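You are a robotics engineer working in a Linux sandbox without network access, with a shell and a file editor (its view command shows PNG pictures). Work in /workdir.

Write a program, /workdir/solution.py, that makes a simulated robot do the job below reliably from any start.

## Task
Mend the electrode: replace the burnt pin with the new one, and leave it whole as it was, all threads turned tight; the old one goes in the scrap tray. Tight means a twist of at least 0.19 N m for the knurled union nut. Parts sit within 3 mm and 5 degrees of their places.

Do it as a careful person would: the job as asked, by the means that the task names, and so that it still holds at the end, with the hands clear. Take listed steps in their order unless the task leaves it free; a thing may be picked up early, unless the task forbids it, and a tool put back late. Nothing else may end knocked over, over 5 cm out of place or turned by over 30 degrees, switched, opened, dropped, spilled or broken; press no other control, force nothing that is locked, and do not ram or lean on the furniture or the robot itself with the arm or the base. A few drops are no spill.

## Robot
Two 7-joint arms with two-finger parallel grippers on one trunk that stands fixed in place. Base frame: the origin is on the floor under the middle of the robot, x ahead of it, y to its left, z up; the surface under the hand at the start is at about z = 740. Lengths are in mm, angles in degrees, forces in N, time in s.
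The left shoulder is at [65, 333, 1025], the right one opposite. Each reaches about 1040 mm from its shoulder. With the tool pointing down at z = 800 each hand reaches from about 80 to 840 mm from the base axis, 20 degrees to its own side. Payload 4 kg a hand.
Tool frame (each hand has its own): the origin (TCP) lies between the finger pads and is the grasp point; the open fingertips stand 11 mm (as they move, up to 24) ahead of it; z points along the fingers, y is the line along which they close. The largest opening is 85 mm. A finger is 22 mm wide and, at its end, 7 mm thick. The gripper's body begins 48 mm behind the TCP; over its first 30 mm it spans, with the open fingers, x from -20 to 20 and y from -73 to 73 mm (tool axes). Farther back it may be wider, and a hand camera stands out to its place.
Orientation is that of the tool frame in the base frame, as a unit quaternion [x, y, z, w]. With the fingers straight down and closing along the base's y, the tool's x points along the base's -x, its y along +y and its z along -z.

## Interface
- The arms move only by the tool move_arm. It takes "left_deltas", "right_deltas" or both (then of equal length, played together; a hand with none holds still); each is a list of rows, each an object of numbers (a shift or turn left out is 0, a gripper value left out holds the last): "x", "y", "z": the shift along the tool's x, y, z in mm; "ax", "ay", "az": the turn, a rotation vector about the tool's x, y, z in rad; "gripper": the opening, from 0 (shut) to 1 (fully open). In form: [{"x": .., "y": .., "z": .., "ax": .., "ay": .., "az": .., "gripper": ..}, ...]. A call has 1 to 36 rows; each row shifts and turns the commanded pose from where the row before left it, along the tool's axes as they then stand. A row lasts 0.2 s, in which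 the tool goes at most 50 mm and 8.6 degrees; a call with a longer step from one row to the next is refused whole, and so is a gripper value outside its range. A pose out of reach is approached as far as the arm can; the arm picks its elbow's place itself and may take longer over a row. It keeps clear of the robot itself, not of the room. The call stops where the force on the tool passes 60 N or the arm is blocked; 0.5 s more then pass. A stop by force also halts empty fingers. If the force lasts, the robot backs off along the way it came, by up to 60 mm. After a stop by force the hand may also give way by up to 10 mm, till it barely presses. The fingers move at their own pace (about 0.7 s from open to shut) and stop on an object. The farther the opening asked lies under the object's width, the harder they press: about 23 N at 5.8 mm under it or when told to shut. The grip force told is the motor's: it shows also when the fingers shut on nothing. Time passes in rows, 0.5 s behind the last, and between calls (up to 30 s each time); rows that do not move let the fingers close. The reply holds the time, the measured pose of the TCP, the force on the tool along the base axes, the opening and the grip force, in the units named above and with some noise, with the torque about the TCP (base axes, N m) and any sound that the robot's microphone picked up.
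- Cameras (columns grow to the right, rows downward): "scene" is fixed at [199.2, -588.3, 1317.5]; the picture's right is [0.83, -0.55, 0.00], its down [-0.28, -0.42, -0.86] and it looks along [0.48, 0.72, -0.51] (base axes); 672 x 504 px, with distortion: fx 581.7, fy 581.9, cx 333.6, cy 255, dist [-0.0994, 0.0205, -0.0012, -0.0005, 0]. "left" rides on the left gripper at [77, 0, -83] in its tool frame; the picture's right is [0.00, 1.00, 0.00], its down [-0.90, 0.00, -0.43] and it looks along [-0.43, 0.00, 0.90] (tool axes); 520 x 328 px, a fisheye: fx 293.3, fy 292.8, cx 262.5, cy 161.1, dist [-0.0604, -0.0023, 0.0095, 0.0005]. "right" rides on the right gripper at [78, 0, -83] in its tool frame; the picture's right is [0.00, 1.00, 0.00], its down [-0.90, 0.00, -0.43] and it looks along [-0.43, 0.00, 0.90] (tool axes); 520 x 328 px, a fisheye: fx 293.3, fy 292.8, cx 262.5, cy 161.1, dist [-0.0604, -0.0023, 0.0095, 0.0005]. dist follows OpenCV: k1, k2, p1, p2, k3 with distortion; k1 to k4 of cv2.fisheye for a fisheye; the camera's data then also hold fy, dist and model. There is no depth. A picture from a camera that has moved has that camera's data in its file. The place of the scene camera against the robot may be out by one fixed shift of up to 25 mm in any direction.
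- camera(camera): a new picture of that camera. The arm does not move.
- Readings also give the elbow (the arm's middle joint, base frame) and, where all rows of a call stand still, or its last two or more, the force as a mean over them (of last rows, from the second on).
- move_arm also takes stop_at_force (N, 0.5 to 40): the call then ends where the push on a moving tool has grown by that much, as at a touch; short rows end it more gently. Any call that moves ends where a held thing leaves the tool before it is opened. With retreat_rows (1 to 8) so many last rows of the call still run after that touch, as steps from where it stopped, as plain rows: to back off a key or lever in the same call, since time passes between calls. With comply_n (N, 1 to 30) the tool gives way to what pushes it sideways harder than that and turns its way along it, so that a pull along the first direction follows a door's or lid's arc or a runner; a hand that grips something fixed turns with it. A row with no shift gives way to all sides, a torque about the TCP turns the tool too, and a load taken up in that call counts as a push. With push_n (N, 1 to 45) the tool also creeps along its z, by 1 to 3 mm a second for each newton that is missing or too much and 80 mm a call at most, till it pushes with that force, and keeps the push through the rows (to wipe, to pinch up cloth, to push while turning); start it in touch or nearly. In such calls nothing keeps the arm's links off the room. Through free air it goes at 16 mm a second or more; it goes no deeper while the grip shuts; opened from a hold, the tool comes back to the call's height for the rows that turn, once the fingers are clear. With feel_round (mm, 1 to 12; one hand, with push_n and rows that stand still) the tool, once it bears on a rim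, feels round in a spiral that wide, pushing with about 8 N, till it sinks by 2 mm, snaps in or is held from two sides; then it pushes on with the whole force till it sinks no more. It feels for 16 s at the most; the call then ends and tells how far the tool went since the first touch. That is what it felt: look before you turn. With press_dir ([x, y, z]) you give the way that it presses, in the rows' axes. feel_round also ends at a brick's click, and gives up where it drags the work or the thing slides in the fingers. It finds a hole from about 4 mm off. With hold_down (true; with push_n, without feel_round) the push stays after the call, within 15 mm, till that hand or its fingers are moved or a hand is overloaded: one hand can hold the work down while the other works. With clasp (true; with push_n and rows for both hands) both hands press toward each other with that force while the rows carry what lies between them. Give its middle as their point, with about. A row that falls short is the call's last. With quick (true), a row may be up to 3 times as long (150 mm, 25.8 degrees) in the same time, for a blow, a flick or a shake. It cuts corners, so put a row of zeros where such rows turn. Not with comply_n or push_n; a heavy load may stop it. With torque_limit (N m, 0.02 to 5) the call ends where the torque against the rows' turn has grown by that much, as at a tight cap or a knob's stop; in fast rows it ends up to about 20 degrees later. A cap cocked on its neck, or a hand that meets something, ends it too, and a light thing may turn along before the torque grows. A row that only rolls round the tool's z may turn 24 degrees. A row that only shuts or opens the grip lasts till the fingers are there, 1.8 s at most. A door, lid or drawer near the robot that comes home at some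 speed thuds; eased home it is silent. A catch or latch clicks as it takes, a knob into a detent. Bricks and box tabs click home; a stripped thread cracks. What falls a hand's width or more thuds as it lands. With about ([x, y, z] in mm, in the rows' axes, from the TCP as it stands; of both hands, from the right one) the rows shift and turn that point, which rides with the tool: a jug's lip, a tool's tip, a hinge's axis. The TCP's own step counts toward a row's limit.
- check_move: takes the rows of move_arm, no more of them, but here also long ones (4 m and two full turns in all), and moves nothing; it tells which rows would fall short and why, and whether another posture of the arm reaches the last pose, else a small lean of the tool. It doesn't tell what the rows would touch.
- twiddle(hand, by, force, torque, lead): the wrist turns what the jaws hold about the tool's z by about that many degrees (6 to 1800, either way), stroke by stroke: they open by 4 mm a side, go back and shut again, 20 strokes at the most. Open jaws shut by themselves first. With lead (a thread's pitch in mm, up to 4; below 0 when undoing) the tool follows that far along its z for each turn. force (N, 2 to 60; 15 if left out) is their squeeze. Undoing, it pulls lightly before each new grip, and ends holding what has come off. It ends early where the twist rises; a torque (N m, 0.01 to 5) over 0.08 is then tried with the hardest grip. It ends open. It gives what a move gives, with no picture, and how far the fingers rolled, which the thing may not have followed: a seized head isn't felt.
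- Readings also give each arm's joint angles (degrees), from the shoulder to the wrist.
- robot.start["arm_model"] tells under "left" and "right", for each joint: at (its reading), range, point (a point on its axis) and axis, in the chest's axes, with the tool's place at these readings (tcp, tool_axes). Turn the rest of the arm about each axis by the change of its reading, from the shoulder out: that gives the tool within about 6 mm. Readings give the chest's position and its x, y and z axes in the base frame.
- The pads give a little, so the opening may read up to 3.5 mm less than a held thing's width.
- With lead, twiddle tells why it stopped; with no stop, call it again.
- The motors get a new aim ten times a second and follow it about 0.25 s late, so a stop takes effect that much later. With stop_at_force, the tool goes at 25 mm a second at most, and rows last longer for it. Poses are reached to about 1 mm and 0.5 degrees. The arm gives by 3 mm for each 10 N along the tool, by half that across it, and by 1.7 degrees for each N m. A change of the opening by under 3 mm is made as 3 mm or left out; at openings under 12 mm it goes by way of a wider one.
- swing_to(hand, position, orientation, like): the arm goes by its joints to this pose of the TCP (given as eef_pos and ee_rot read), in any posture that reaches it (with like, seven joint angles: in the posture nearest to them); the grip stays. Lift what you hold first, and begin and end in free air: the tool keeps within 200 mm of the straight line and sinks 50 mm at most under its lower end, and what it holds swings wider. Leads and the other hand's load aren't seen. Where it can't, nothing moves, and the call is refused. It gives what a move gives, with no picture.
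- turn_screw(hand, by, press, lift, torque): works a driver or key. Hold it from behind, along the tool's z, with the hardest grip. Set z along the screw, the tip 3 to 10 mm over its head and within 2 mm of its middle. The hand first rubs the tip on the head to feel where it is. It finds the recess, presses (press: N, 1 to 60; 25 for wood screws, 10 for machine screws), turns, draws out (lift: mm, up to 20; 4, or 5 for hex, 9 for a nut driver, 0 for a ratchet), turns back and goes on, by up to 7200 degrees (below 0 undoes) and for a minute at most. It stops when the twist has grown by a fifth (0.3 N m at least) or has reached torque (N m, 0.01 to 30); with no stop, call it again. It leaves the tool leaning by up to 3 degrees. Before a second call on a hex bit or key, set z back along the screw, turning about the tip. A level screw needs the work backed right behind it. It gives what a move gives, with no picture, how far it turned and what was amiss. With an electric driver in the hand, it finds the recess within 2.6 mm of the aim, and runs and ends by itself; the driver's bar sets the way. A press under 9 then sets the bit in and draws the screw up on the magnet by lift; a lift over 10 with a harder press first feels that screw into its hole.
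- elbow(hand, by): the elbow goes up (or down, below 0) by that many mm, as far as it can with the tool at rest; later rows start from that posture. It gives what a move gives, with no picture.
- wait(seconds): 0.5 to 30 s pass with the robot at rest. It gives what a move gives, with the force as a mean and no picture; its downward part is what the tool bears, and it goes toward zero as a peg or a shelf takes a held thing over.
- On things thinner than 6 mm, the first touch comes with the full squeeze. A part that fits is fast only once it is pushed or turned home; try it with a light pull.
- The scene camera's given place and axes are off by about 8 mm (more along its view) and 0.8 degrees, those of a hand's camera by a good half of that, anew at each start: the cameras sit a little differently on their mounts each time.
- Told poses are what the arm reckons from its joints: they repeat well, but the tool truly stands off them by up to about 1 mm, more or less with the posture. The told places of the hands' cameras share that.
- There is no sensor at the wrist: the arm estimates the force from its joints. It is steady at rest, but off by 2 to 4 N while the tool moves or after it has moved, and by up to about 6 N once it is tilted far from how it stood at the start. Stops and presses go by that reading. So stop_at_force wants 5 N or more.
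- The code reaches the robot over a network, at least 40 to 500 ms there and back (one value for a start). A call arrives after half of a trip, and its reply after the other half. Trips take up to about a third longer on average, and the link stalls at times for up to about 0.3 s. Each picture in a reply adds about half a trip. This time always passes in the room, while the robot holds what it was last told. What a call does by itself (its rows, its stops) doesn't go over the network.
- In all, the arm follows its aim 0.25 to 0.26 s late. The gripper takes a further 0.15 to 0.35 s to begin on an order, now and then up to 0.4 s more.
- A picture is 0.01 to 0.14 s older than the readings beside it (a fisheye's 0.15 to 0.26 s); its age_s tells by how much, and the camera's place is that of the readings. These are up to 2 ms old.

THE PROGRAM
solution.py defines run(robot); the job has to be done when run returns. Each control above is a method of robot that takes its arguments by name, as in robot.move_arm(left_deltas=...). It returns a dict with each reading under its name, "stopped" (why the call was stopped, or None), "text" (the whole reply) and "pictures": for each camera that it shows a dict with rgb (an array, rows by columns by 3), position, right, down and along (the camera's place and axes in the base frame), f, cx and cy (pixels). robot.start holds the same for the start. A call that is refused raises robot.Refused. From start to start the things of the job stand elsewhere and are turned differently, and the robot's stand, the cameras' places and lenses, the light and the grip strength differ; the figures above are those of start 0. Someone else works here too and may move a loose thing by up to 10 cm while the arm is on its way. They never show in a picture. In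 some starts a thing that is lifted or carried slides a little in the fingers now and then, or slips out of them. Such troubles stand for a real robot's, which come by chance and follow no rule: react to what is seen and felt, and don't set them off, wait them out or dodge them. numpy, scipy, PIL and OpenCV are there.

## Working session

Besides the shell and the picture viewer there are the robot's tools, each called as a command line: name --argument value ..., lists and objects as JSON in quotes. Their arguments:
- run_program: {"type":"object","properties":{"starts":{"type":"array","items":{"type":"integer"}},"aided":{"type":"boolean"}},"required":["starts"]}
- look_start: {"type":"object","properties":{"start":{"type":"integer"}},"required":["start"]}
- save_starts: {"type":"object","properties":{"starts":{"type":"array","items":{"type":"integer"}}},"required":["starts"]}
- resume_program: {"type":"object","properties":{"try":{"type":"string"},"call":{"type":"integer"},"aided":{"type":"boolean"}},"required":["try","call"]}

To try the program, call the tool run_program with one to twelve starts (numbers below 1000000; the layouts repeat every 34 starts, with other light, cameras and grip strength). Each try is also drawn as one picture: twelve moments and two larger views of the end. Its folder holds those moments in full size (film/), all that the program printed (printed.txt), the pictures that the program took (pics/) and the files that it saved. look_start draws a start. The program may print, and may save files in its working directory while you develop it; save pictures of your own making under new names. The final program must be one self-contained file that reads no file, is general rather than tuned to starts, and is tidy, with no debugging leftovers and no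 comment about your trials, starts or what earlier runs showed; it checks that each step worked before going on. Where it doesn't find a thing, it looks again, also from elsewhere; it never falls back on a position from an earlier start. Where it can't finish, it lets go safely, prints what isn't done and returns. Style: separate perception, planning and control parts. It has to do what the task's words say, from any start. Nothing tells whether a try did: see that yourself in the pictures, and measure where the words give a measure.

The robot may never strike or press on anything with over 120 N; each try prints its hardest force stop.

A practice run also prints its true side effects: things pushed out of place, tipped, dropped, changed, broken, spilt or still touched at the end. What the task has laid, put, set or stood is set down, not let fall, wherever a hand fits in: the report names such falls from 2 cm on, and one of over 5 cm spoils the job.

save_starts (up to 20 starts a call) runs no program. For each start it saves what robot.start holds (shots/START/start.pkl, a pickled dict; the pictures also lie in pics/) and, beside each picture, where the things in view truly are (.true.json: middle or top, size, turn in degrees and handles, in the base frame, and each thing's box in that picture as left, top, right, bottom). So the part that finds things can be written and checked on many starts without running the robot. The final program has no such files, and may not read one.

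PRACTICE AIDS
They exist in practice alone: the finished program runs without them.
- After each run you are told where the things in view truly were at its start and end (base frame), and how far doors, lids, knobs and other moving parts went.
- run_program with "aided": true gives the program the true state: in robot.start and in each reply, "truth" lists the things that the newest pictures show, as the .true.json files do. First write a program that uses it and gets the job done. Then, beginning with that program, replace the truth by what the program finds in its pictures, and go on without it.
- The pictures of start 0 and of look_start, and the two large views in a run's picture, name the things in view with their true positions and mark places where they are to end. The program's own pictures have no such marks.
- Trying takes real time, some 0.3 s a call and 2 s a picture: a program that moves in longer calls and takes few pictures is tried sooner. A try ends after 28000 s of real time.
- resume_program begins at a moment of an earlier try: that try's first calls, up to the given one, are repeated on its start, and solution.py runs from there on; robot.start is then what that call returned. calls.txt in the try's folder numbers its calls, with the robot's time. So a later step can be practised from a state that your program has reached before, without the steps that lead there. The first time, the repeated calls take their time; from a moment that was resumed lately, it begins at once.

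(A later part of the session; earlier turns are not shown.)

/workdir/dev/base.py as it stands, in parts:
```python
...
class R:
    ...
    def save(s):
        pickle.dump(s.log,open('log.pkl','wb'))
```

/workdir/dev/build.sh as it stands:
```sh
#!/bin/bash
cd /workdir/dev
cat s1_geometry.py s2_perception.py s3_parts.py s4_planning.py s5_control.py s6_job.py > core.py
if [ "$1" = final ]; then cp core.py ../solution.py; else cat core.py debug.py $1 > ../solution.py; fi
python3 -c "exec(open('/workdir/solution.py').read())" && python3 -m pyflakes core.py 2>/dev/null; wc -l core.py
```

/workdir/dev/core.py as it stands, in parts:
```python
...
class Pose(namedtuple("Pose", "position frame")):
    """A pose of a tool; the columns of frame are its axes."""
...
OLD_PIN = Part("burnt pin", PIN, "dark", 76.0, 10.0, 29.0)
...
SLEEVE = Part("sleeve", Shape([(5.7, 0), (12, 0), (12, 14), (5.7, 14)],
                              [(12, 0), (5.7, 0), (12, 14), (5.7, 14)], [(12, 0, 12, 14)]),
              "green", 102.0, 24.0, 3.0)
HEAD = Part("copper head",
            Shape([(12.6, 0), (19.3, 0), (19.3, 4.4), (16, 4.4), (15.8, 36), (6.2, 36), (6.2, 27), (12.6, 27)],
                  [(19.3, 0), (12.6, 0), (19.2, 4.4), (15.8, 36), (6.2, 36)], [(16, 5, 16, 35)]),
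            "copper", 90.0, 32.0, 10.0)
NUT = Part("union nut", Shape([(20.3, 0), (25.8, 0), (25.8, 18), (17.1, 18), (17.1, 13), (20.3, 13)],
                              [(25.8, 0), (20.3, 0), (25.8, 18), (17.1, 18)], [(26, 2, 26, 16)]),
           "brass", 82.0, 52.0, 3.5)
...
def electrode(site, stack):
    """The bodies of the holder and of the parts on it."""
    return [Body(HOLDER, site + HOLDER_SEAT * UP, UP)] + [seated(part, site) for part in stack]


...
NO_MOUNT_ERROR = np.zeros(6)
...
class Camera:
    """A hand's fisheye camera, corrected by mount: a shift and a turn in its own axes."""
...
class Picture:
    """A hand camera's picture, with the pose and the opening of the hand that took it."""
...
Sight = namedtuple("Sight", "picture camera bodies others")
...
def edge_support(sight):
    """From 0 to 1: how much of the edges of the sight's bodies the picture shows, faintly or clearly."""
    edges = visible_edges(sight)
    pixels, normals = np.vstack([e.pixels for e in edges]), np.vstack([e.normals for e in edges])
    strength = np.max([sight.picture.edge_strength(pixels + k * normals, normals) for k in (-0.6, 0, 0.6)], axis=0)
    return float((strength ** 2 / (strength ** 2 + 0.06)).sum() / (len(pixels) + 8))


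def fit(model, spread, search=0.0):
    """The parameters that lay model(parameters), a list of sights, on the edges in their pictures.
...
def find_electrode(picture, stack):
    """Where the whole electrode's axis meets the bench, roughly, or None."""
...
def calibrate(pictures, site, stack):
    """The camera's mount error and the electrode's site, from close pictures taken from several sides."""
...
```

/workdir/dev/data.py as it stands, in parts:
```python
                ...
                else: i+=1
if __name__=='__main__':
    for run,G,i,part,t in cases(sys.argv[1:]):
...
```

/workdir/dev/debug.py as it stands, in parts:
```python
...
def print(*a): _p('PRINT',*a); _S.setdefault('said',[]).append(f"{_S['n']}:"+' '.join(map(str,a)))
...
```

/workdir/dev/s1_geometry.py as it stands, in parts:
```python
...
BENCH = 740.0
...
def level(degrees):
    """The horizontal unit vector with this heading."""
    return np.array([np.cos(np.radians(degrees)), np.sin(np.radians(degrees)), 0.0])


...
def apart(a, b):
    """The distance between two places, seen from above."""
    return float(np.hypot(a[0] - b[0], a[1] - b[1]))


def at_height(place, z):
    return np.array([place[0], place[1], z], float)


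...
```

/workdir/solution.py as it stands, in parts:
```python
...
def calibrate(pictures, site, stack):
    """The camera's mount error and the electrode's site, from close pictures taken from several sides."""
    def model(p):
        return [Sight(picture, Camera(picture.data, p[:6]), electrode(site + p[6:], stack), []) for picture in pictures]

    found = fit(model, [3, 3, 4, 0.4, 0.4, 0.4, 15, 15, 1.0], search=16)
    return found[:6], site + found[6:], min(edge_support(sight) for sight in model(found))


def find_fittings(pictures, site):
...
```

run_program --starts '[105,106,107,108,109,110,111,112,113,114,115]'

```text
start 105: the program ran to its end; ended at 679 s after 321 calls; force stops 0; side effects: none; picture: runs/033_start105/film.png
truly, at the start (base frame, mm): new pin middle [550.0, 465.0, 772.0], turned 15.0 degrees; copper head middle [690.0, 50.0, 848.0], turned -90.0 degrees; knurled union nut middle [690.0, 50.0, 831.0], turned -90.0 degrees; burnt pin middle [690.0, 50.0, 848.0], turned -90.0 degrees; tray top [726.0, -288.0, 744.0], turned -118.0 degrees
truly, at the end (base frame, mm): new pin middle [690.0, 50.0, 848.0], turned -24.0 degrees; copper head middle [689.0, 50.0, 848.0], turned -90.0 degrees; knurled union nut middle [690.0, 50.0, 831.0], turned -167.0 degrees; burnt pin middle [727.0, -289.0, 776.0], turned -97.0 degrees; tray top [726.0, -288.0, 744.0], turned -118.0 degrees; blue pad middle [670.0, 350.0, 744.0], turned -86.0 degrees
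The union nut bore a twist of 0.87 N m.

start 106: the program ran to its end; ended at 726 s after 340 calls; force stops 0; side effects: none; picture: runs/033_start106/film.png
truly, at the start (base frame, mm): new pin middle [642.0, 310.0, 772.0], turned 16.0 degrees; copper head middle [640.0, -100.0, 848.0], turned -90.0 degrees; knurled union nut middle [640.0, -100.0, 831.0], turned -90.0 degrees; burnt pin middle [640.0, -100.0, 848.0], turned -90.0 degrees; tray top [585.0, -300.0, 744.0], turned -64.0 degrees; scrap tray middle [585.0, -300.0, 755.0], turned -64.0 degrees; blue pad middle [620.0, 200.0, 744.0], turned -86.0 degrees
truly, at the end (base frame, mm): new pin middle [640.0, -100.0, 848.0], turned -19.0 degrees; insulating sleeve middle [640.0, -100.0, 849.0], turned -112.0 degrees; copper head middle [640.0, -100.0, 848.0], turned -73.0 degrees; knurled union nut middle [640.0, -100.0, 831.0], turned 147.0 degrees; burnt pin middle [587.0, -300.0, 776.0], turned -88.0 degrees; tray top [585.0, -300.0, 744.0], turned -64.0 degrees; scrap tray middle [585.0, -300.0, 755.0], turned -64.0 degrees
Trying again, because the copper head slipped out of the fingers.
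The union nut bore a twist of 0.42 N m.

start 107: the program ran to its end; ended at 803 s after 472 calls; force stops 0; side effects: none; picture: runs/033_start107/film.png
truly, at the start (base frame, mm): new pin middle [701.0, 320.0, 772.0], turned 25.0 degrees; copper head middle [640.0, 100.0, 848.0], turned -90.0 degrees; knurled union nut middle [640.0, 100.0, 831.0], turned -90.0 degrees; burnt pin middle [640.0, 100.0, 848.0], turned -90.0 degrees; tray top [566.0, -229.0, 744.0], turned -68.0 degrees; scrap tray middle [566.0, -229.0, 755.0], turned -68.0 degrees
truly, at the end (base frame, mm): new pin middle [640.0, 100.0, 848.0], turned -15.0 degrees; copper head middle [640.0, 100.0, 848.0], turned 127.0 degrees; knurled union nut middle [640.0, 100.0, 831.0], turned -123.0 degrees; burnt pin middle [569.0, -232.0, 776.0], turned -86.0 degrees; tray top [566.0, -229.0, 744.0], turned -68.0 degrees; blue pad middle [620.0, 400.0, 744.0], turned -86.0 degrees; scrap tray middle [566.0, -229.0, 755.0], turned -68.0 degrees
Trying again, because the right camera's pictures of the electrode do not agree.
Trying again, because the right camera's pictures of the electrode do not agree.
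Trying again, because the right camera's pictures of the electrode do not agree.
Trying again, because the right camera's pictures of the electrode do not agree.
Trying again, because the copper head slipped out of the fingers.
The union nut bore a twist of 0.39 N m.

start 108: the program ran to its end; ended at 684 s after 312 calls; force stops 0; side effects: none; picture: runs/033_start108/film.png
truly, at the start (base frame, mm): new pin middle [545.0, 176.0, 772.0], turned -79.0 degrees; copper head middle [640.0, 0.0, 848.0], turned -90.0 degrees; knurled union nut middle [640.0, 0.0, 831.0], turned -90.0 degrees; burnt pin middle [640.0, 0.0, 848.0], turned -90.0 degrees; tray top [610.0, -227.0, 744.0], turned -112.0 degrees; scrap tray middle [610.0, -227.0, 755.0], turned -112.0 degrees; blue pad middle [620.0, 300.0, 744.0], turned -86.0 degrees
truly, at the end (base frame, mm): new pin middle [640.0, 0.0, 848.0], turned -112.0 degrees; copper head middle [640.0, 0.0, 848.0], turned -110.0 degrees; knurled union nut middle [640.0, 0.0, 831.0], turned -166.0 degrees; burnt pin middle [612.0, -228.0, 776.0], turned -90.0 degrees; tray top [610.0, -227.0, 744.0], turned -112.0 degrees; blue pad middle [620.0, 300.0, 744.0], turned -86.0 degrees; scrap tray middle [610.0, -227.0, 755.0], turned -112.0 degrees
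The union nut bore a twist of 0.65 N m.

start 109: the program ran to its end; ended at 659 s after 319 calls; force stops 0; side effects: none; picture: runs/033_start109/film.png
truly, at the start (base frame, mm): new pin middle [652.0, 212.0, 772.0], turned 35.0 degrees; copper head middle [640.0, 50.0, 848.0], turned -90.0 degrees; knurled union nut middle [640.0, 50.0, 831.0], turned -90.0 degrees; burnt pin middle [640.0, 50.0, 848.0], turned -90.0 degrees; tray top [586.0, -264.0, 744.0], turned -100.0 degrees; blue pad middle [620.0, 350.0, 744.0], turned -86.0 degrees; scrap tray middle [586.0, -264.0, 755.0], turned -100.0 degrees
truly, at the end (base frame, mm): new pin middle [640.0, 50.0, 848.0], turned 21.0 degrees; copper head middle [640.0, 50.0, 848.0], turned -91.0 degrees; knurled union nut middle [640.0, 50.0, 831.0], turned -127.0 degrees; burnt pin middle [585.0, -267.0, 776.0], turned -97.0 degrees; tray top [586.0, -264.0, 744.0], turned -100.0 degrees; blue pad middle [620.0, 350.0, 744.0], turned -86.0 degrees; scrap tray middle [586.0, -264.0, 755.0], turned -100.0 degrees
The union nut bore a twist of 0.39 N m.

start 110: the program ran to its end; ended at 652 s after 351 calls; force stops 0; side effects: none; picture: runs/033_start110/film.png
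truly, at the start (base frame, mm): new pin middle [485.0, 218.0, 752.0], turned 111.0 degrees; copper head middle [640.0, 100.0, 848.0], turned -90.0 degrees; knurled union nut middle [640.0, 100.0, 831.0], turned -90.0 degrees; burnt pin middle [640.0, 100.0, 848.0], turned -90.0 degrees; tray top [602.0, -186.0, 744.0], turned -114.0 degrees; scrap tray middle [602.0, -186.0, 755.0], turned -114.0 degrees; blue pad middle [555.0, 284.0, 744.0], turned -69.0 degrees
truly, at the end (base frame, mm): new pin middle [640.0, 100.0, 848.0], turned -98.0 degrees; copper head middle [640.0, 101.0, 848.0], turned -95.0 degrees; knurled union nut middle [640.0, 100.0, 831.0], turned 172.0 degrees; burnt pin middle [606.0, -189.0, 776.0], turned -93.0 degrees; tray top [602.0, -186.0, 744.0], turned -114.0 degrees; blue pad middle [555.0, 284.0, 744.0], turned -69.0 degrees
The union nut bore a twist of 0.57 N m.

start 111: the program ran to its end; ended at 689 s after 345 calls; force stops 0; side effects: none; picture: runs/033_start111/film.png
truly, at the start (base frame, mm): new pin middle [735.0, 180.0, 772.0], turned -52.0 degrees; copper head middle [640.0, 50.0, 848.0], turned -90.0 degrees; knurled union nut middle [640.0, 50.0, 831.0], turned -90.0 degrees; burnt pin middle [640.0, 50.0, 848.0], turned -90.0 degrees; tray top [578.0, -176.0, 744.0], turned -82.0 degrees; scrap tray middle [578.0, -176.0, 755.0], turned -82.0 degrees
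truly, at the end (base frame, mm): new pin middle [640.0, 50.0, 848.0], turned -64.0 degrees; copper head middle [640.0, 50.0, 848.0], turned -71.0 degrees; knurled union nut middle [640.0, 50.0, 831.0], turned -131.0 degrees; burnt pin middle [581.0, -179.0, 776.0], turned -86.0 degrees; tray top [578.0, -176.0, 744.0], turned -82.0 degrees; blue pad middle [620.0, 350.0, 744.0], turned -86.0 degrees
Trying again, because the sleeve slipped out of the fingers.
The union nut bore a twist of 0.73 N m.

start 112: the program ran to its end; ended at 595 s after 308 calls; force stops 0; side effects: none; picture: runs/033_start112/film.png
truly, at the start (base frame, mm): new pin middle [523.0, 154.0, 772.0], turned -165.0 degrees; copper head middle [640.0, 100.0, 848.0], turned -90.0 degrees; knurled union nut middle [640.0, 100.0, 831.0], turned -90.0 degrees; burnt pin middle [640.0, 100.0, 848.0], turned -90.0 degrees; tray top [544.0, -112.0, 744.0], turned -79.0 degrees; scrap tray middle [544.0, -112.0, 755.0], turned -79.0 degrees
truly, at the end (base frame, mm): copper head middle [640.0, 100.0, 848.0], turned -72.0 degrees; knurled union nut middle [640.0, 100.0, 831.0], turned -103.0 degrees; burnt pin middle [547.0, -113.0, 776.0], turned -110.0 degrees; tray top [544.0, -113.0, 744.0], turned -79.0 degrees; blue pad middle [620.0, 400.0, 744.0], turned -86.0 degrees
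The union nut bore a twist of 0.38 N m.

start 113: the program ran to its end; ended at 677 s after 318 calls; force stops 0; side effects: none; picture: runs/033_start113/film.png
truly, at the start (base frame, mm): new pin middle [563.0, 252.0, 772.0], turned -130.0 degrees; copper head middle [690.0, 50.0, 848.0], turned -90.0 degrees; knurled union nut middle [690.0, 50.0, 831.0], turned -90.0 degrees; burnt pin middle [690.0, 50.0, 848.0], turned -90.0 degrees; tray top [771.0, -257.0, 744.0], turned -98.0 degrees
truly, at the end (base frame, mm): new pin middle [690.0, 50.0, 848.0], turned -144.0 degrees; copper head middle [690.0, 50.0, 848.0], turned -109.0 degrees; knurled union nut middle [690.0, 50.0, 831.0], turned 167.0 degrees; burnt pin middle [774.0, -261.0, 776.0], turned -95.0 degrees; tray top [771.0, -257.0, 744.0], turned -98.0 degrees; blue pad middle [670.0, 350.0, 744.0], turned -86.0 degrees
The union nut bore a twist of 0.54 N m.

start 114: the program ran to its end; ended at 634 s after 305 calls; force stops 0; side effects: none; picture: runs/033_start114/film.png
truly, at the start (base frame, mm): new pin middle [610.0, 168.0, 772.0], turned 111.0 degrees; copper head middle [690.0, -50.0, 848.0], turned -90.0 degrees; knurled union nut middle [690.0, -50.0, 831.0], turned -90.0 degrees; tray top [628.0, -394.0, 744.0], turned -104.0 degrees; scrap tray middle [628.0, -394.0, 755.0], turned -104.0 degrees
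truly, at the end (base frame, mm): new pin middle [690.0, -50.0, 848.0], turned 93.0 degrees; copper head middle [690.0, -50.0, 848.0], turned -69.0 degrees; knurled union nut middle [690.0, -50.0, 831.0], turned 168.0 degrees; burnt pin middle [632.0, -393.0, 776.0], turned -101.0 degrees; tray top [628.0, -394.0, 744.0], turned -104.0 degrees; scrap tray middle [628.0, -394.0, 755.0], turned -104.0 degrees
The union nut bore a twist of 0.71 N m.

start 115: the program ran to its end; ended at 632 s after 317 calls; force stops 0; side effects: none; picture: runs/033_start115/film.png
truly, at the start (base frame, mm): new pin middle [636.0, 199.0, 772.0], turned 174.0 degrees; copper head middle [690.0, 50.0, 848.0], turned -90.0 degrees; knurled union nut middle [690.0, 50.0, 831.0], turned -90.0 degrees; burnt pin middle [690.0, 50.0, 848.0], turned -90.0 degrees; tray top [634.0, -191.0, 744.0], turned -86.0 degrees; scrap tray middle [634.0, -191.0, 755.0], turned -86.0 degrees
truly, at the end (base frame, mm): new pin middle [690.0, 50.0, 848.0], turned 162.0 degrees; copper head middle [690.0, 50.0, 848.0], turned -91.0 degrees; knurled union nut middle [690.0, 50.0, 831.0], turned -149.0 degrees; burnt pin middle [637.0, -193.0, 776.0], turned -89.0 degrees; tray top [634.0, -191.0, 744.0], turned -86.0 degrees; blue pad middle [670.0, 350.0, 744.0], turned -86.0 degrees
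The union nut bore a twist of 0.94 N m.
```

```bash
cd /workdir; ls runs/033_start107/pics | head -60 | tr '\n' ' '; cat runs/033_start107/pics/018_right.json; python3 - <<'E'
from PIL import Image, ImageDraw
import glob,os
fs=[f for f in sorted(glob.glob('/workdir/runs/033_start107/pics/*.png'))][3:15]
W=Image.new('RGB',(520*3,328*4))
for i,f in enumerate(fs):
    im=Image.open(f).resize((520,328)); ImageDraw.Draw(im).text((3,3),os.path.basename(f),fill='yellow')
    W.paste(im,((i%3)*520,(i//3)*328))
W.save('/tmp/m0.png')
E
ls dev
```

```text
000_left.json 000_left.png 000_right.json 000_right.png 000_scene.json 000_scene.png 007_left.json 007_left.png 011_right.json 011_right.png 018_right.json 018_right.png 021_right.json 021_right.png 025_right.json 025_right.png 028_right.json 028_right.png 032_right.json 032_right.png 035_right.json 035_right.png 041_left.json 041_left.png 045_right.json 045_right.png 052_right.json 052_right.png 055_right.json 055_right.png 059_right.json 059_right.png 062_right.json 062_right.png 066_right.json 066_right.png 069_right.json 069_right.png 080_left.json 080_left.png 083_right.json 083_right.png 090_right.json 090_right.png 094_right.json 094_right.png 097_right.json 097_right.png 101_right.json 101_right.png 104_right.json 104_right.png 108_right.json 108_right.png 114_left.json 114_left.png 117_right.json 117_right.png 124_right.json 124_right.png {"position": [647.6, 121.7, 1088.6], "right": [0.3068, -0.9518, -0.0022], "down": [-0.9344, -0.3017, 0.1896], "along": [-0.1812, -0.0561, -0.9818], "f": 293.3, "cx": 262.5, "cy": 161.1, "fy": 292.8, "dist": [-0.0604, -0.0023, 0.0095, 0.0005], "model": "fisheye", "age_s": 0.16}askew.py
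base.py
build.sh
c9.pkl
cams006.pkl
core.py
data.py
debug.py
drop.py
drops.py
e1.py
e2.py
e3.py
e4.py
e5.py
e6.py
ed.py
final_v2.py
final_v3.py
final_v4.py
geom.py
lean.py
lg.py
mount006.pkl
mstat.py
old1
old2
old3
p0.py
reg.py
res.py
s1_geometry.py
s2_perception.py
s3_parts.py
s4_planning.py
s5_control.py
s6_job.py
stop.py
t1.py
t10.py
t11.py
t12.py
t13.py
t14.py
t15.py
t16.py
t17.py
t18.py
t19.py
t2.py
t20.py
t3.py
t4.py
t5.py
t6.py
t7.py
t8.py
t9.py
tr.sh
util.py
x1.py
x2.py
```

View /tmp/m0.png

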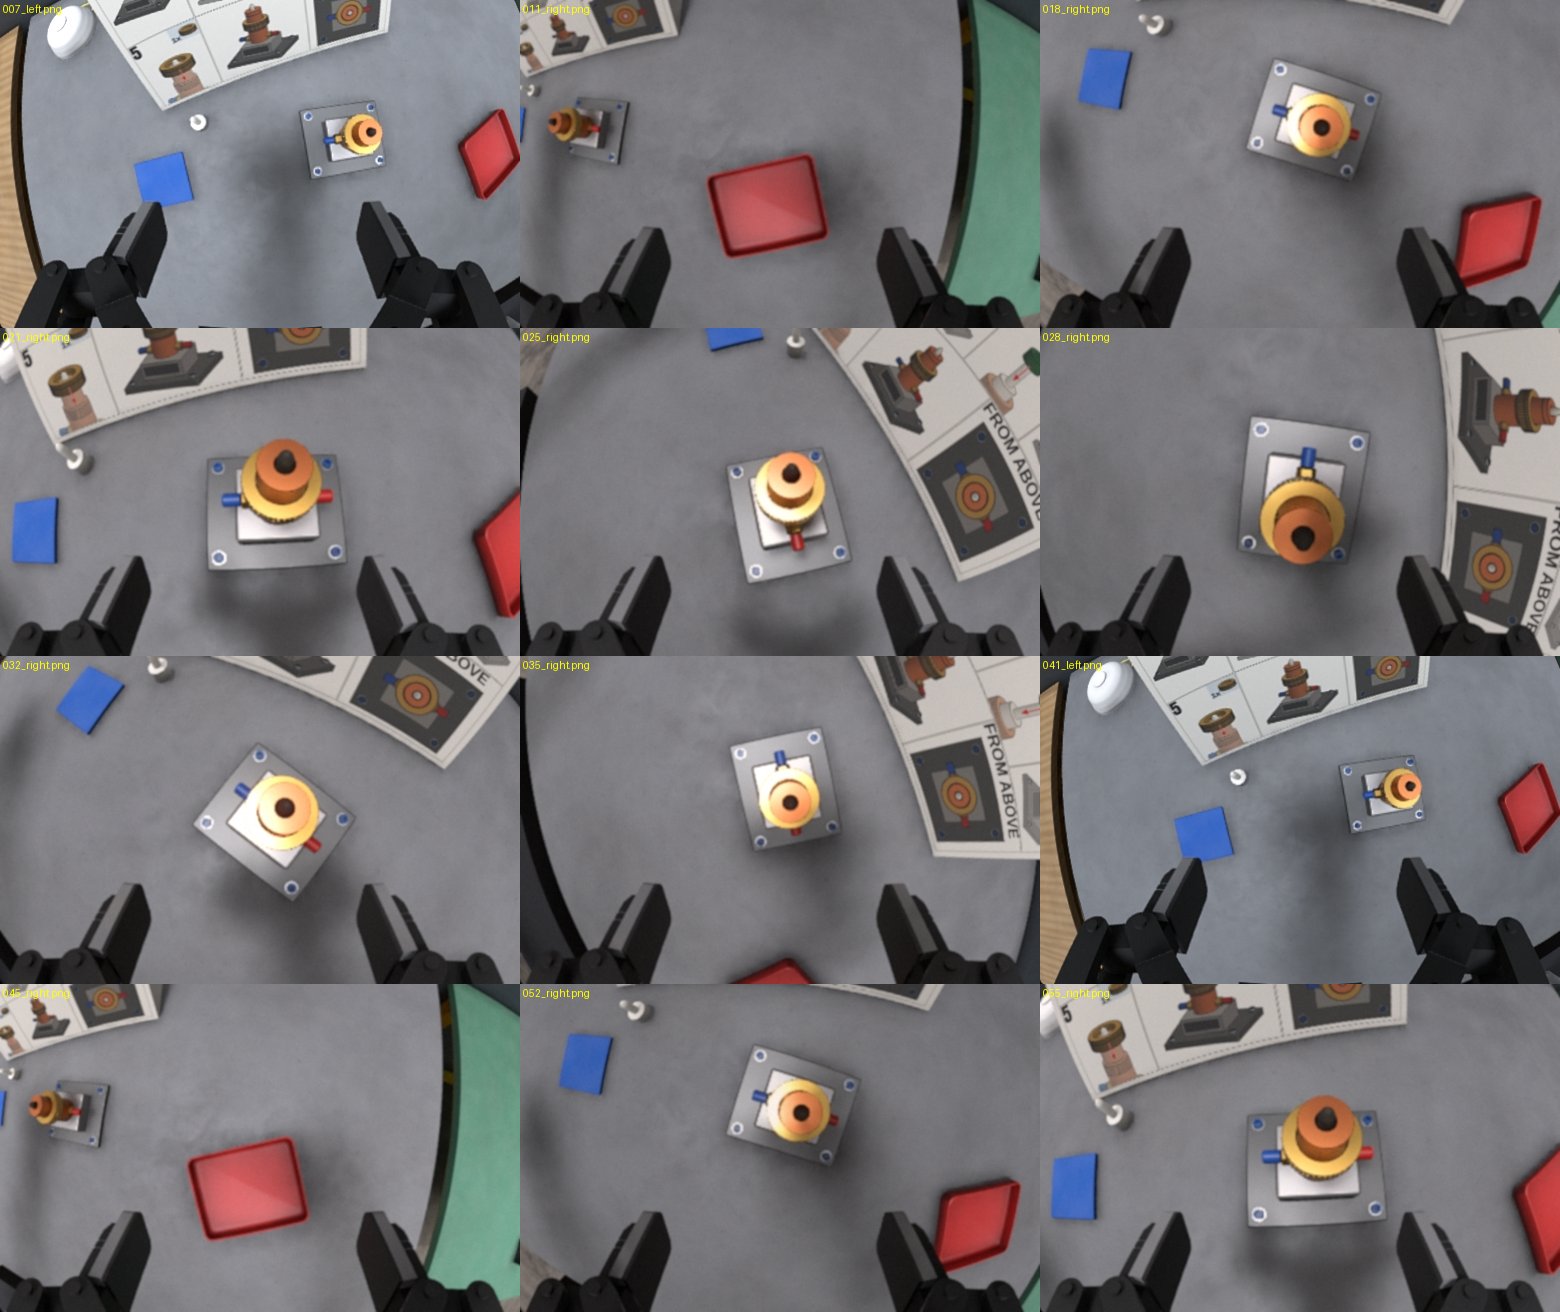

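```bash
cd /workdir/dev; cat > cal.py <<'E'
import sys,json,glob,os,re
from core import *
from PIL import Image
def load(f):
    d=json.load(open(f[:-3]+'json')); d['rgb']=np.array(Image.open(f).convert('RGB'))
    A=np.column_stack([d['right'],d['down'],d['along']]); B=np.array([[0,1,0],[-0.902,0,-0.431],[-0.431,0,0.902]]).T
    F=Rotation.from_matrix(A@B.T).as_matrix()
    return Picture(d,NO_MOUNT_ERROR,Pose(np.array(d['position'])-F@[77.5,0,-83],F),85.)
whole=[OLD_PIN,SLEEVE,HEAD,NUT]
def supports(pics,site):
    mount,s,sup=calibrate(pics,site,whole)
    return mount,s,[edge_support(Sight(p,Camera(p.data,mount),electrode(s,whole),[])) for p in pics]
if __name__=='__main__':
    R='/workdir/runs/033_start107/pics/'
    site=find_electrode(load(R+'011_right.png'),whole); print(site, find_electrode(load(R+'007_left.png'),whole))
    fs=[f for f in sorted(glob.glob(R+'*.png'))][5:48]
    print([os.path.basename(f)[:5] for f in fs])
    for k in range(0,40,8):
        for n in (4,6):
            g=fs[k:k+n]
            if any('left' in f for f in g): continue
            m,s,su=supports([load(f) for f in g],site); print(os.path.basename(g[0]),np.round(m,2),np.round(s,1),np.round(su,2))
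E
python3 cal.py
```

```text
[632.43597212 117.48488936 740.        ] [642.11773331 100.16476227 740.        ]
['018_r', '021_r', '025_r', '028_r', '032_r', '035_r', '041_l', '045_r', '052_r', '055_r', '059_r', '062_r', '066_r', '069_r', '080_l', '083_r', '090_r', '094_r', '097_r', '101_r', '104_r', '108_r', '114_l', '117_r', '124_r', '127_r', '131_r', '134_r', '137_r', '141_r', '151_l', '154_r', '161_r', '164_r', '168_r', '171_r', '174_r', '181_l', '185_l', '188_l', '191_l', '195_l', '198_l']
018_right.png [-2.47 -2.22  6.48  0.53  0.04  0.07] [639.1 107.4 742. ] [0.79 0.86 0.45 0.49]
018_right.png [-2.33 -2.41  6.29  0.47 -0.06 -0.01] [639.1 107.6 742. ] [0.79 0.85 0.46 0.48 0.41 0.42]
052_right.png [-2.54  3.3   6.02  0.22 -0.19 -0.12] [631.8 107.3 740.7] [0.81 0.86 0.33 0.39]
052_right.png [-2.21  3.06  5.83  0.21 -0.13 -0.1 ] [632.  106.8 740.8] [0.81 0.86 0.31 0.36 0.32 0.44]
090_right.png [-7.45  3.24  3.89  0.37 -0.42 -0.08] [633.2 113.9 741.5] [0.57 0.86 0.33 0.26]
090_right.png [-2.65 -0.42  5.19  0.69 -0.22 -0.08] [637.8 108.3 741.6] [0.77 0.86 0.44 0.4  0.41 0.44]
124_right.png [-2.74 -1.95  5.47  0.58  0.04  0.04] [638.9 107.3 741.9] [0.79 0.86 0.44 0.47]
124_right.png [-2.65 -1.82  5.3   0.57 -0.08  0.  ] [638.7 107.6 741.9] [0.78 0.86 0.45 0.47 0.34 0.43]
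161_right.png [ 1.43 -1.69  7.16  0.28 -0.17 -0.2 ] [637.8 104.9 740.9] [0.8  0.85 0.42 0.44]
```

```bash
cd /workdir/dev; nproc; cat > cal2.py <<'E'
from cal import *
from multiprocessing import Pool
import pickle
def one(run):
    fs=sorted(glob.glob(run+'/pics/*.png'))[3:]
    over=[load(f) for f in fs[:2]]
    est=[find_electrode(p,whole) for p in over]
    if all(e is None for e in est): return run,None
    k=2; out=[]
    site=[e for e in est if e is not None][-1]
    for a in range(2):
        side=fs[k].split('_')[-1]; g=[]
        while fs[k].split('_')[-1]==side and len(g)<(6 if a==0 else 4): g.append(fs[k]); k+=1
        pics=[load(f) for f in g[:4]]
        close=[find_electrode(p,whole) for p in pics]
        m,s,su=supports(pics,site); site=s
        out.append((len(g),m,s,su,close))
    return run,(est,out)
runs=sorted(r for p in ('020','025','026','030','031','032','033') for r in glob.glob(f'/workdir/runs/{p}_*'))
with Pool(8) as P: res=P.map(one,runs)
pickle.dump(res,open('/tmp/cal2.pkl','wb'))
for run,r in res:
    if r is None: print(run,'none'); continue
    est,out=r; true=np.array([640 if out[1][2][0]<665 else 690,round(out[1][2][1]/50)*50,740])
    print(run[-12:],['-' if e is None else round(apart(e,true)) for e in est],*[f"| n{n} err{apart(s,true):.1f} z{s[2]-740:.1f} sup {min(su):.2f} close {['-' if c is None else round(apart(c,true)) for c in close]}" for n,m,s,su,close in out])
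E
OMP_NUM_THREADS=1 python3 cal2.py
```

```text
2
/020_start34 [2, 4] | n4 err0.4 z-1.9 sup 0.75 close [1, 3, 2, 2] | n4 err0.8 z-1.7 sup 0.81 close [3, 2, 2, 2]
/020_start35 [6, 4] | n4 err0.7 z-0.2 sup 0.78 close [5, 3, 5, 3] | n4 err0.6 z-0.3 sup 0.78 close [3, 2, 3, 2]
/020_start36 [4, 6] | n4 err0.4 z-0.1 sup 0.72 close ['-', 3, 3, 3] | n4 err0.5 z-0.3 sup 0.79 close ['-', 2, 1, 1]
/020_start37 [8, 2] | n4 err1.0 z-0.2 sup 0.75 close ['-', 3, 3, 3] | n4 err2.1 z-0.6 sup 0.77 close [8, 7, 5, 5]
/020_start38 [4, '-'] | n4 err1.0 z0.7 sup 0.83 close [3, 4, 5, 6] | n4 err0.2 z0.1 sup 0.81 close [6, 6, 6, 6]
/020_start39 [7, 3] | n4 err1.0 z-0.2 sup 0.66 close ['-', 1, 1, 0] | n4 err0.9 z-0.4 sup 0.79 close [4, 6, 6, 5]
/020_start40 [6, 8] | n4 err1.0 z-0.1 sup 0.71 close ['-', 7, 7, 7] | n4 err0.3 z-0.2 sup 0.80 close [5, 4, 5, 5]
/020_start41 [6, 5] | n4 err0.5 z-0.3 sup 0.72 close ['-', 4, 2, 3] | n4 err1.2 z0.2 sup 0.80 close [2, 4, 3, 3]
/020_start42 [5, 6] | n4 err0.3 z-0.1 sup 0.71 close ['-', 8, 7, 6] | n4 err0.7 z-0.3 sup 0.80 close [3, 4, 3, 4]
/020_start43 [2, 5] | n4 err0.9 z-1.3 sup 0.70 close ['-', 3, 2, 3] | n4 err0.6 z-0.8 sup 0.81 close [3, 2, 3, 4]
/020_start44 [4, 3] | n4 err1.2 z-0.4 sup 0.66 close ['-', 2, 3, 3] | n4 err1.2 z-0.1 sup 0.79 close [4, 2, 4, 2]
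/020_start45 [4, 7] | n4 err0.7 z0.4 sup 0.72 close ['-', 5, '-', 4] | n4 err1.4 z-0.3 sup 0.71 close ['-', 4, 3, 3]
/025_start46 [10, 3] | n4 err0.4 z0.4 sup 0.70 close [1, 4, 2, '-'] | n4 err0.6 z-0.6 sup 0.76 close [5, 5, 4, 6]
/025_start47 [6, 6] | n4 err1.0 z-0.0 sup 0.70 close ['-', 5, 6, 6] | n4 err0.7 z-0.3 sup 0.68 close ['-', 4, 4, 4]
/025_start48 [6, '-'] | n4 err0.7 z-0.6 sup 0.77 close [3, 3, 4, 4] | n4 err0.2 z-0.8 sup 0.80 close [8, 8, 8, 8]
/025_start49 [4, '-'] | n4 err0.5 z0.0 sup 0.79 close [3, 3, 2, 3] | n4 err0.6 z-0.1 sup 0.78 close [4, 3, 4, 3]
/025_start50 [4, 10] | n4 err0.4 z-0.5 sup 0.64 close ['-', 3, '-', '-'] | n4 err0.7 z-0.3 sup 0.78 close [4, 2, 3, 4]
/025_start51 [6, 11] | n4 err1.1 z0.1 sup 0.66 close ['-', 7, '-', 9] | n4 err0.7 z-0.3 sup 0.79 close [5, 5, 6, 5]
/025_start52 [8, 12] | n4 err1.8 z0.0 sup 0.56 close ['-', 5, 7, '-'] | n4 err1.0 z-0.1 sup 0.80 close [6, 7, 6, 6]
/025_start53 [5, 4] | n4 err0.2 z-0.8 sup 0.78 close [3, 3, 2, 3] | n4 err0.8 z-0.7 sup 0.78 close [4, 5, 5, 3]
/025_start54 [4, 5] | n4 err0.6 z0.4 sup 0.71 close [3, 2, 3, 3] | n4 err1.9 z1.4 sup 0.72 close [5, 7, 7, 5]
/025_start55 [4, 9] | n4 err0.7 z0.5 sup 0.69 close ['-', 5, 5, 3] | n4 err0.3 z0.1 sup 0.80 close [5, 4, 3, 5]
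/025_start56 [5, 8] | n4 err1.3 z0.2 sup 0.81 close [5, 4, 6, 5] | n4 err1.2 z0.6 sup 0.78 close [5, 2, 4, 3]
/025_start57 [8, 10] | n4 err0.6 z-0.1 sup 0.81 close [4, 4, 3, 4] | n4 err0.5 z0.2 sup 0.77 close [6, 6, 5, 6]
/026_start58 [5, 5] | n4 err0.7 z-0.3 sup 0.78 close [6, 5, 5, 6] | n4 err1.5 z-0.7 sup 0.80 close [1, 2, 2, 1]
/026_start59 [7, 7] | n4 err1.3 z-0.8 sup 0.71 close ['-', 4, 6, 3] | n4 err0.2 z-0.8 sup 0.81 close [6, 6, 6, 6]
/026_start60 [7, 7] | n4 err0.5 z-1.7 sup 0.77 close [1, 1, 2, 2] | n4 err1.0 z-1.6 sup 0.81 close [7, 4, 6, 6]
/026_start61 [8, 6] | n4 err1.1 z-0.3 sup 0.79 close [5, 3, 4, 4] | n4 err1.1 z-0.4 sup 0.81 close [5, 6, 5, 6]
/026_start62 [3, 5] | n4 err0.3 z0.4 sup 0.69 close ['-', 6, 6, 6] | n4 err1.0 z-0.2 sup 0.69 close [1, 1, 1, 0]
/026_start63 [3, 11] | n4 err1.1 z-0.9 sup 0.71 close ['-', 8, 9, 8] | n4 err0.8 z-1.2 sup 0.80 close [4, 4, 4, 4]
/026_start64 [3, 5] | n4 err0.5 z0.2 sup 0.80 close [3, 1, 2, 2] | n4 err1.3 z0.4 sup 0.80 close [3, 4, 5, 4]
/026_start65 [3, 3] | n4 err0.3 z0.0 sup 0.69 close ['-', 6, 5, 4] | n4 err1.1 z-0.2 sup 0.78 close [4, 4, 3, 4]
/026_start66 [7, 10] | n4 err1.1 z-0.5 sup 0.66 close ['-', 4, 5, 5] | n4 err1.0 z-0.3 sup 0.82 close [5, 4, 4, 4]
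/026_start67 [4, '-'] | n4 err1.5 z-1.1 sup 0.80 close [3, 4, 1, 1] | n4 err1.4 z-1.0 sup 0.78 close [4, 3, 4, 2]
/026_start68 [4, 1] | n4 err0.4 z0.0 sup 0.73 close ['-', 2, 2, 2] | n4 err0.6 z0.2 sup 0.79 close [4, 4, 3, 4]
/026_start69 [1, 6] | n4 err1.2 z0.5 sup 0.81 close [4, 4, 6, 4] | n4 err1.5 z0.3 sup 0.79 close [5, 5, 6, 3]
/030_start70 [3, 3] | n4 err0.8 z-1.3 sup 0.65 close ['-', 2, 1, 3] | n4 err1.3 z-0.8 sup 0.73 close ['-', 4, 3, 5]
/030_start71 [1, 3] | n4 err0.7 z-0.8 sup 0.75 close [3, 3, 1, 2] | n4 err0.6 z-0.8 sup 0.80 close [3, 2, 3, 3]
/030_start72 [7, '-'] | n4 err0.7 z-0.2 sup 0.78 close [8, 7, 8, 8] | n4 err0.5 z-0.4 sup 0.79 close [3, 3, 3, 3]
/030_start73 [6, 13] | n4 err0.4 z0.2 sup 0.74 close [8, 7, '-', 7] | n4 err1.3 z0.2 sup 0.79 close [4, 6, 5, 6]
/030_start74 [4, 3] | n4 err1.0 z0.0 sup 0.81 close [2, 2, 3, 1] | n4 err0.7 z-0.0 sup 0.80 close [1, 2, 1, 2]
/030_start75 [3, 1] | n4 err1.0 z-0.9 sup 0.66 close ['-', 2, 3, 3] | n4 err0.7 z-1.1 sup 0.80 close [2, 4, 3, 3]
/030_start76 [3, 6] | n4 err1.0 z-0.7 sup 0.67 close ['-', 4, 5, 5] | n4 err0.9 z-0.1 sup 0.79 close [0, 3, 1, 1]
/030_start77 [2, 6] | n4 err0.7 z-1.8 sup 0.72 close [5, 5, 5, 5] | n4 err1.2 z-1.6 sup 0.80 close [2, 2, 2, 4]
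/030_start78 [2, 4] | n4 err1.3 z0.2 sup 0.72 close ['-', 6, 6, 5] | n4 err0.6 z-0.2 sup 0.80 close [3, 1, 2, 3]
/030_start79 [4, 11] | n4 err1.3 z0.6 sup 0.73 close [11, 9, '-', 7] | n4 err1.4 z0.6 sup 0.72 close [3, '-', 3, '-']
/030_start80 [4, 4] | n4 err0.5 z-1.0 sup 0.71 close ['-', 5, 5, 6] | n4 err0.8 z-1.2 sup 0.69 close ['-', 4, 4, '-']
/030_start81 [4, 10] | n4 err1.3 z-0.2 sup 0.76 close [7, 6, '-', 5] | n4 err0.4 z0.1 sup 0.76 close ['-', 1, 1, 0]
/031_start82 [11, 5] | n4 err0.3 z-0.1 sup 0.82 close [7, 7, 7, 6] | n4 err1.0 z-0.4 sup 0.80 close [3, 3, 3, 1]
/031_start83 [6, 7] | n4 err1.1 z-0.7 sup 0.79 close [7, 8, 7, 8] | n4 err0.6 z-0.5 sup 0.81 close [7, 6, 6, 7]
/031_start84 [7, 4] | n4 err0.8 z0.1 sup 0.69 close ['-', 3, 4, 3] | n4 err0.3 z0.3 sup 0.78 close [7, 7, 8, 8]
/031_start85 [9, 10] | n4 err0.9 z0.1 sup 0.72 close [6, 5, 7, 7] | n4 err0.5 z-0.1 sup 0.79 close [7, 6, 6, 7]
/031_start86 [6, 5] | n4 err0.8 z0.4 sup 0.74 close [7, 7, 7, 6] | n4 err0.1 z0.9 sup 0.80 close [8, 8, 8, 8]
/031_start87 [5, 3] | n4 err0.4 z0.1 sup 0.75 close [2, 2, 2, 2] | n4 err1.3 z0.1 sup 0.80 close [2, 0, 1, 2]
/031_start88 [7, 10] | n4 err2.4 z-1.2 sup 0.75 close [7, 6, '-', 4] | n4 err0.6 z-0.2 sup 0.74 close ['-', 5, 6, 5]
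/031_start89 [4, 8] | n4 err1.4 z0.0 sup 0.67 close ['-', 3, 5, 6] | n4 err0.8 z0.0 sup 0.81 close [5, 6, 5, 5]
/031_start90 [6, 3] | n4 err1.5 z0.4 sup 0.82 close [4, 2, 4, 4] | n4 err1.8 z0.2 sup 0.79 close [4, 5, 4, 1]
/031_start91 [12, 5] | n4 err0.7 z0.1 sup 0.82 close [4, 2, 4, 3] | n4 err0.4 z-0.7 sup 0.76 close [3, 3, 3, '-']
/031_start92 [13, 10] | n4 err0.5 z0.3 sup 0.78 close [7, 7, 7, 6] | n4 err0.6 z-0.2 sup 0.79 close [4, 3, 3, 2]
/031_start93 [4, 5] | n4 err1.3 z-0.1 sup 0.80 close [4, 2, 5, 4] | n4 err0.9 z-0.4 sup 0.80 close [3, 3, 1, 2]
032_start100 [8, 8] | n4 err0.9 z-0.4 sup 0.78 close [4, 1, 3, 3] | n4 err1.7 z0.0 sup 0.79 close [9, 9, 10, 7]
032_start101 [8, '-'] | n4 err1.0 z0.1 sup 0.74 close [6, 6, 7, 7] | n4 err1.1 z-0.5 sup 0.77 close [2, 1, 2, '-']
032_start102 [7, 6] | n4 err1.2 z-0.7 sup 0.68 close ['-', 2, 3, 2] | n4 err0.8 z-0.2 sup 0.80 close [7, 7, 6, 8]
032_start103 [11, 7] | n4 err1.4 z0.1 sup 0.78 close [8, 6, 7, 9] | n4 err0.7 z-0.0 sup 0.78 close [9, 8, 8, 9]
032_start104 [4, 6] | n4 err1.2 z-1.3 sup 0.71 close ['-', 3, 4, 4] | n4 err0.2 z-0.4 sup 0.76 close [5, 6, 5, 5]
/032_start94 [5, 16] | n4 err0.7 z-1.0 sup 0.82 close [2, 2, '-', 4] | n4 err0.6 z-0.9 sup 0.82 close [3, 3, 3, 3]
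/032_start95 [2, 8] | n4 err0.3 z0.2 sup 0.76 close [5, 5, 5, 5] | n4 err1.3 z0.3 sup 0.80 close [3, 2, 3, 1]
/032_start96 [3, 3] | n4 err0.6 z0.0 sup 0.75 close ['-', 1, '-', 2] | n4 err1.0 z0.8 sup 0.76 close [3, '-', 3, 2]
/032_start97 [2, 7] | n4 err1.3 z-0.3 sup 0.76 close ['-', 1, 2, 3] | n4 err0.8 z-0.1 sup 0.80 close [4, 5, 4, 6]
/032_start98 [13, 4] | n4 err0.5 z0.1 sup 0.79 close [3, 2, 2, 3] | n4 err0.5 z0.4 sup 0.81 close [8, 7, 8, 8]
/032_start99 [8, 7] | n4 err0.6 z-0.4 sup 0.68 close ['-', 6, 6, 6] | n4 err0.8 z0.0 sup 0.77 close [7, 7, 8, 6]
033_start105 [7, 4] | n4 err1.5 z-0.3 sup 0.73 close ['-', 4, 5, 6] | n4 err0.8 z0.6 sup 0.71 close ['-', 2, 5, 2]
033_start106 [9, 3] | n4 err1.6 z0.3 sup 0.81 close [5, 4, 6, 6] | n4 err0.9 z0.2 sup 0.81 close [3, 5, 4, 5]
033_start107 [2, 19] | n6 err7.4 z2.0 sup 0.45 close [5, 7, 6, 8] | n1 err4.1 z1.9 sup 0.80 close [5]
033_start108 [3, 8] | n4 err0.8 z0.2 sup 0.76 close [3, 3, 3, 4] | n4 err0.1 z0.5 sup 0.79 close [3, 2, 2, 2]
033_start109 [4, 6] | n4 err1.8 z-1.0 sup 0.73 close [5, 6, 5, 6] | n4 err0.2 z-1.3 sup 0.80 close [4, 5, 4, 4]
033_start110 [9, 8] | n4 err1.7 z-2.4 sup 0.78 close [3, 5, 4, 5] | n4 err1.2 z-2.2 sup 0.78 close [8, 7, 8, 5]
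033_start111 [11, 5] | n4 err0.5 z-0.5 sup 0.66 close ['-', 3, 3, 3] | n4 err0.8 z-0.4 sup 0.80 close [7, 6, 7, 6]
033_start112 [3, 6] | n4 err0.5 z0.3 sup 0.78 close [4, 4, 4, 4] | n4 err1.2 z0.0 sup 0.81 close [4, 5, 5, 3]
033_start113 [10, 8] | n4 err0.8 z0.9 sup 0.68 close ['-', 9, '-', 7] | n4 err0.2 z0.1 sup 0.73 close ['-', 7, 8, 7]
033_start114 [3, 6] | n4 err1.3 z0.2 sup 0.73 close [5, 6, 3, 4] | n4 err0.4 z-0.8 sup 0.69 close ['-', 2, 3, 3]
033_start115 [3, 8] | n4 err0.6 z-0.6 sup 0.72 close [4, 5, 6, 5] | n4 err1.1 z-0.1 sup 0.77 close [3, 2, 2, 3]
```

```bash
cd /workdir/dev; cat > cal3.py <<'E'
from cal import *
from multiprocessing import Pool
import pickle,time
res=dict(pickle.load(open('/tmp/cal2.pkl','rb')))
def cal(pictures,site,searches):
    for search in searches:
        def model(p,site=site):
            return [Sight(picture, Camera(picture.data, p[:6]), electrode(site + p[6:], whole), []) for picture in pictures]
        found = fit(model, [3, 3, 4, 0.4, 0.4, 0.4, 15, 15, 1.0], search=search)
        s=site+found[6:]; site=at_height(s,BENCH)
    return s,min(edge_support(x) for x in model(found))
V=[(16,),(16,16),(30,12),(24,16),(30,16,8)]
def one(run):
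    fs=sorted(glob.glob(run+'/pics/*.png'))[5:9]; pics=[load(f) for f in fs]
    out=res[run][1]; true=np.array([640 if out[1][2][0]<665 else 690,round(out[1][2][1]/50)*50,740.])
    rng=np.random.default_rng(int(run.split('start')[1])); r=[]
    for d in (8,18,28):
        st=true+d*level(rng.uniform(0,360))
        r.append([(lambda s,su:(apart(s,true),su))(*cal(pics,st,v)) for v in V])
    return r
runs=list(res)[::3]+['/workdir/runs/033_start107','/workdir/runs/025_start52']
t=time.time()
with Pool(2) as P: R=np.array(P.map(one,runs))
print(time.time()-t,len(runs))
for i,d in enumerate((8,18,28)):
    for j,v in enumerate(V):
        e,s=R[:,i,j].T; bad=e>3
        print(d,v,'bad',bad.sum(),'max sup of bad %.2f'%(s[bad].max() if bad.any() else 0),'min sup of good %.2f'%s[~bad].min(),'mean err %.2f'%e[~bad].mean())
E
OMP_NUM_THREADS=1 python3 cal3.py
```

```text
220.840078830719 30
8 (16,) bad 0 max sup of bad 0.00 min sup of good 0.56 mean err 0.94
8 (16, 16) bad 0 max sup of bad 0.00 min sup of good 0.56 mean err 0.94
8 (30, 12) bad 0 max sup of bad 0.00 min sup of good 0.56 mean err 0.94
8 (24, 16) bad 0 max sup of bad 0.00 min sup of good 0.56 mean err 0.94
8 (30, 16, 8) bad 0 max sup of bad 0.00 min sup of good 0.56 mean err 0.94
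18 (16,) bad 14 max sup of bad 0.50 min sup of good 0.69 mean err 0.69
18 (16, 16) bad 0 max sup of bad 0.00 min sup of good 0.55 mean err 0.94
18 (30, 12) bad 0 max sup of bad 0.00 min sup of good 0.56 mean err 0.94
18 (24, 16) bad 0 max sup of bad 0.00 min sup of good 0.56 mean err 0.94
18 (30, 16, 8) bad 0 max sup of bad 0.00 min sup of good 0.56 mean err 0.94Traceback (most recent call last):
  File "/workdir/dev/cal3.py", line 28, in <module>
    print(d,v,'bad',bad.sum(),'max sup of bad %.2f'%(s[bad].max() if bad.any() else 0),'min sup of good %.2f'%s[~bad].min(),'mean err %.2f'%e[~bad].mean())
                                                                                                              ~~~~~~~~~~~^^
    return umr_minimum(a, axis, None, out, keepdims, initial, where)
ValueError: zero-size array to reduction operation minimum which has no identity
```

```bash
cd /workdir/dev; python3 - <<'E'
import glob
old='''    def model(p):
        return [Sight(picture, Camera(picture.data, p[:6]), electrode(site + p[6:], stack), []) for picture in pictures]

    found = fit(model, [3, 3, 4, 0.4, 0.4, 0.4, 15, 15, 1.0], search=16)
'''
new='''    def model(p):
        return [Sight(picture, Camera(picture.data, p[:6]), electrode(site + p[6:], stack), []) for picture in pictures]

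    spread = [3, 3, 4, 0.4, 0.4, 0.4, 15, 15, 1.0]
    site = site + at_height(fit(model, spread, search=30)[6:], 0)
    found = fit(model, spread, search=12)
'''
n=0
for f in glob.glob('s[1-6]_*.py'):
    s=open(f).read()
    if old in s: open(f,'w').write(s.replace(old,new)); n+=1
print(n)
E
./build.sh final; cp ../solution.py final_v5.py
cat > cal4.py <<'E'
from cal import *
from multiprocessing import Pool
import pickle,time
res=dict(pickle.load(open('/tmp/cal2.pkl','rb')))
def one(run):
    fs=sorted(glob.glob(run+'/pics/*.png'))[5:9]; pics=[load(f) for f in fs]
    out=res[run][1]; true=np.array([640 if out[1][2][0]<665 else 690,round(out[1][2][1]/50)*50,740.])
    if '107' in run: true=np.array([640,100,740.])
    rng=np.random.default_rng(int(run.split('start')[1])+1); r=[]
    for st in ([e for e in res[run][0] if e is not None][-1],true+20*level(rng.uniform(0,360)),true+28*level(rng.uniform(0,360))):
        m,s,su=calibrate(pics,st,whole); r.append((apart(s,true),su))
    return r
with Pool(2) as P: R=np.array(P.map(one,list(res)))
for i,d in enumerate(('as seen',20,28)):
    e,s=R[:,i].T; bad=e>3
    print(d,len(e),'bad',bad.sum(),np.round(s[bad],2),'least good %.2f'%s[~bad].min(),'mean err %.2f'%e[~bad].mean())
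E
OMP_NUM_THREADS=1 python3 cal4.py
```

```text
1
1805 core.py
as seen 82 bad 0 [] least good 0.56 mean err 0.88
20 82 bad 1 [0.35] least good 0.51 mean err 0.91
28 82 bad 8 [0.29 0.38 0.42 0.33 0.41 0.44 0.4  0.48] least good 0.65 mean err 0.84
```

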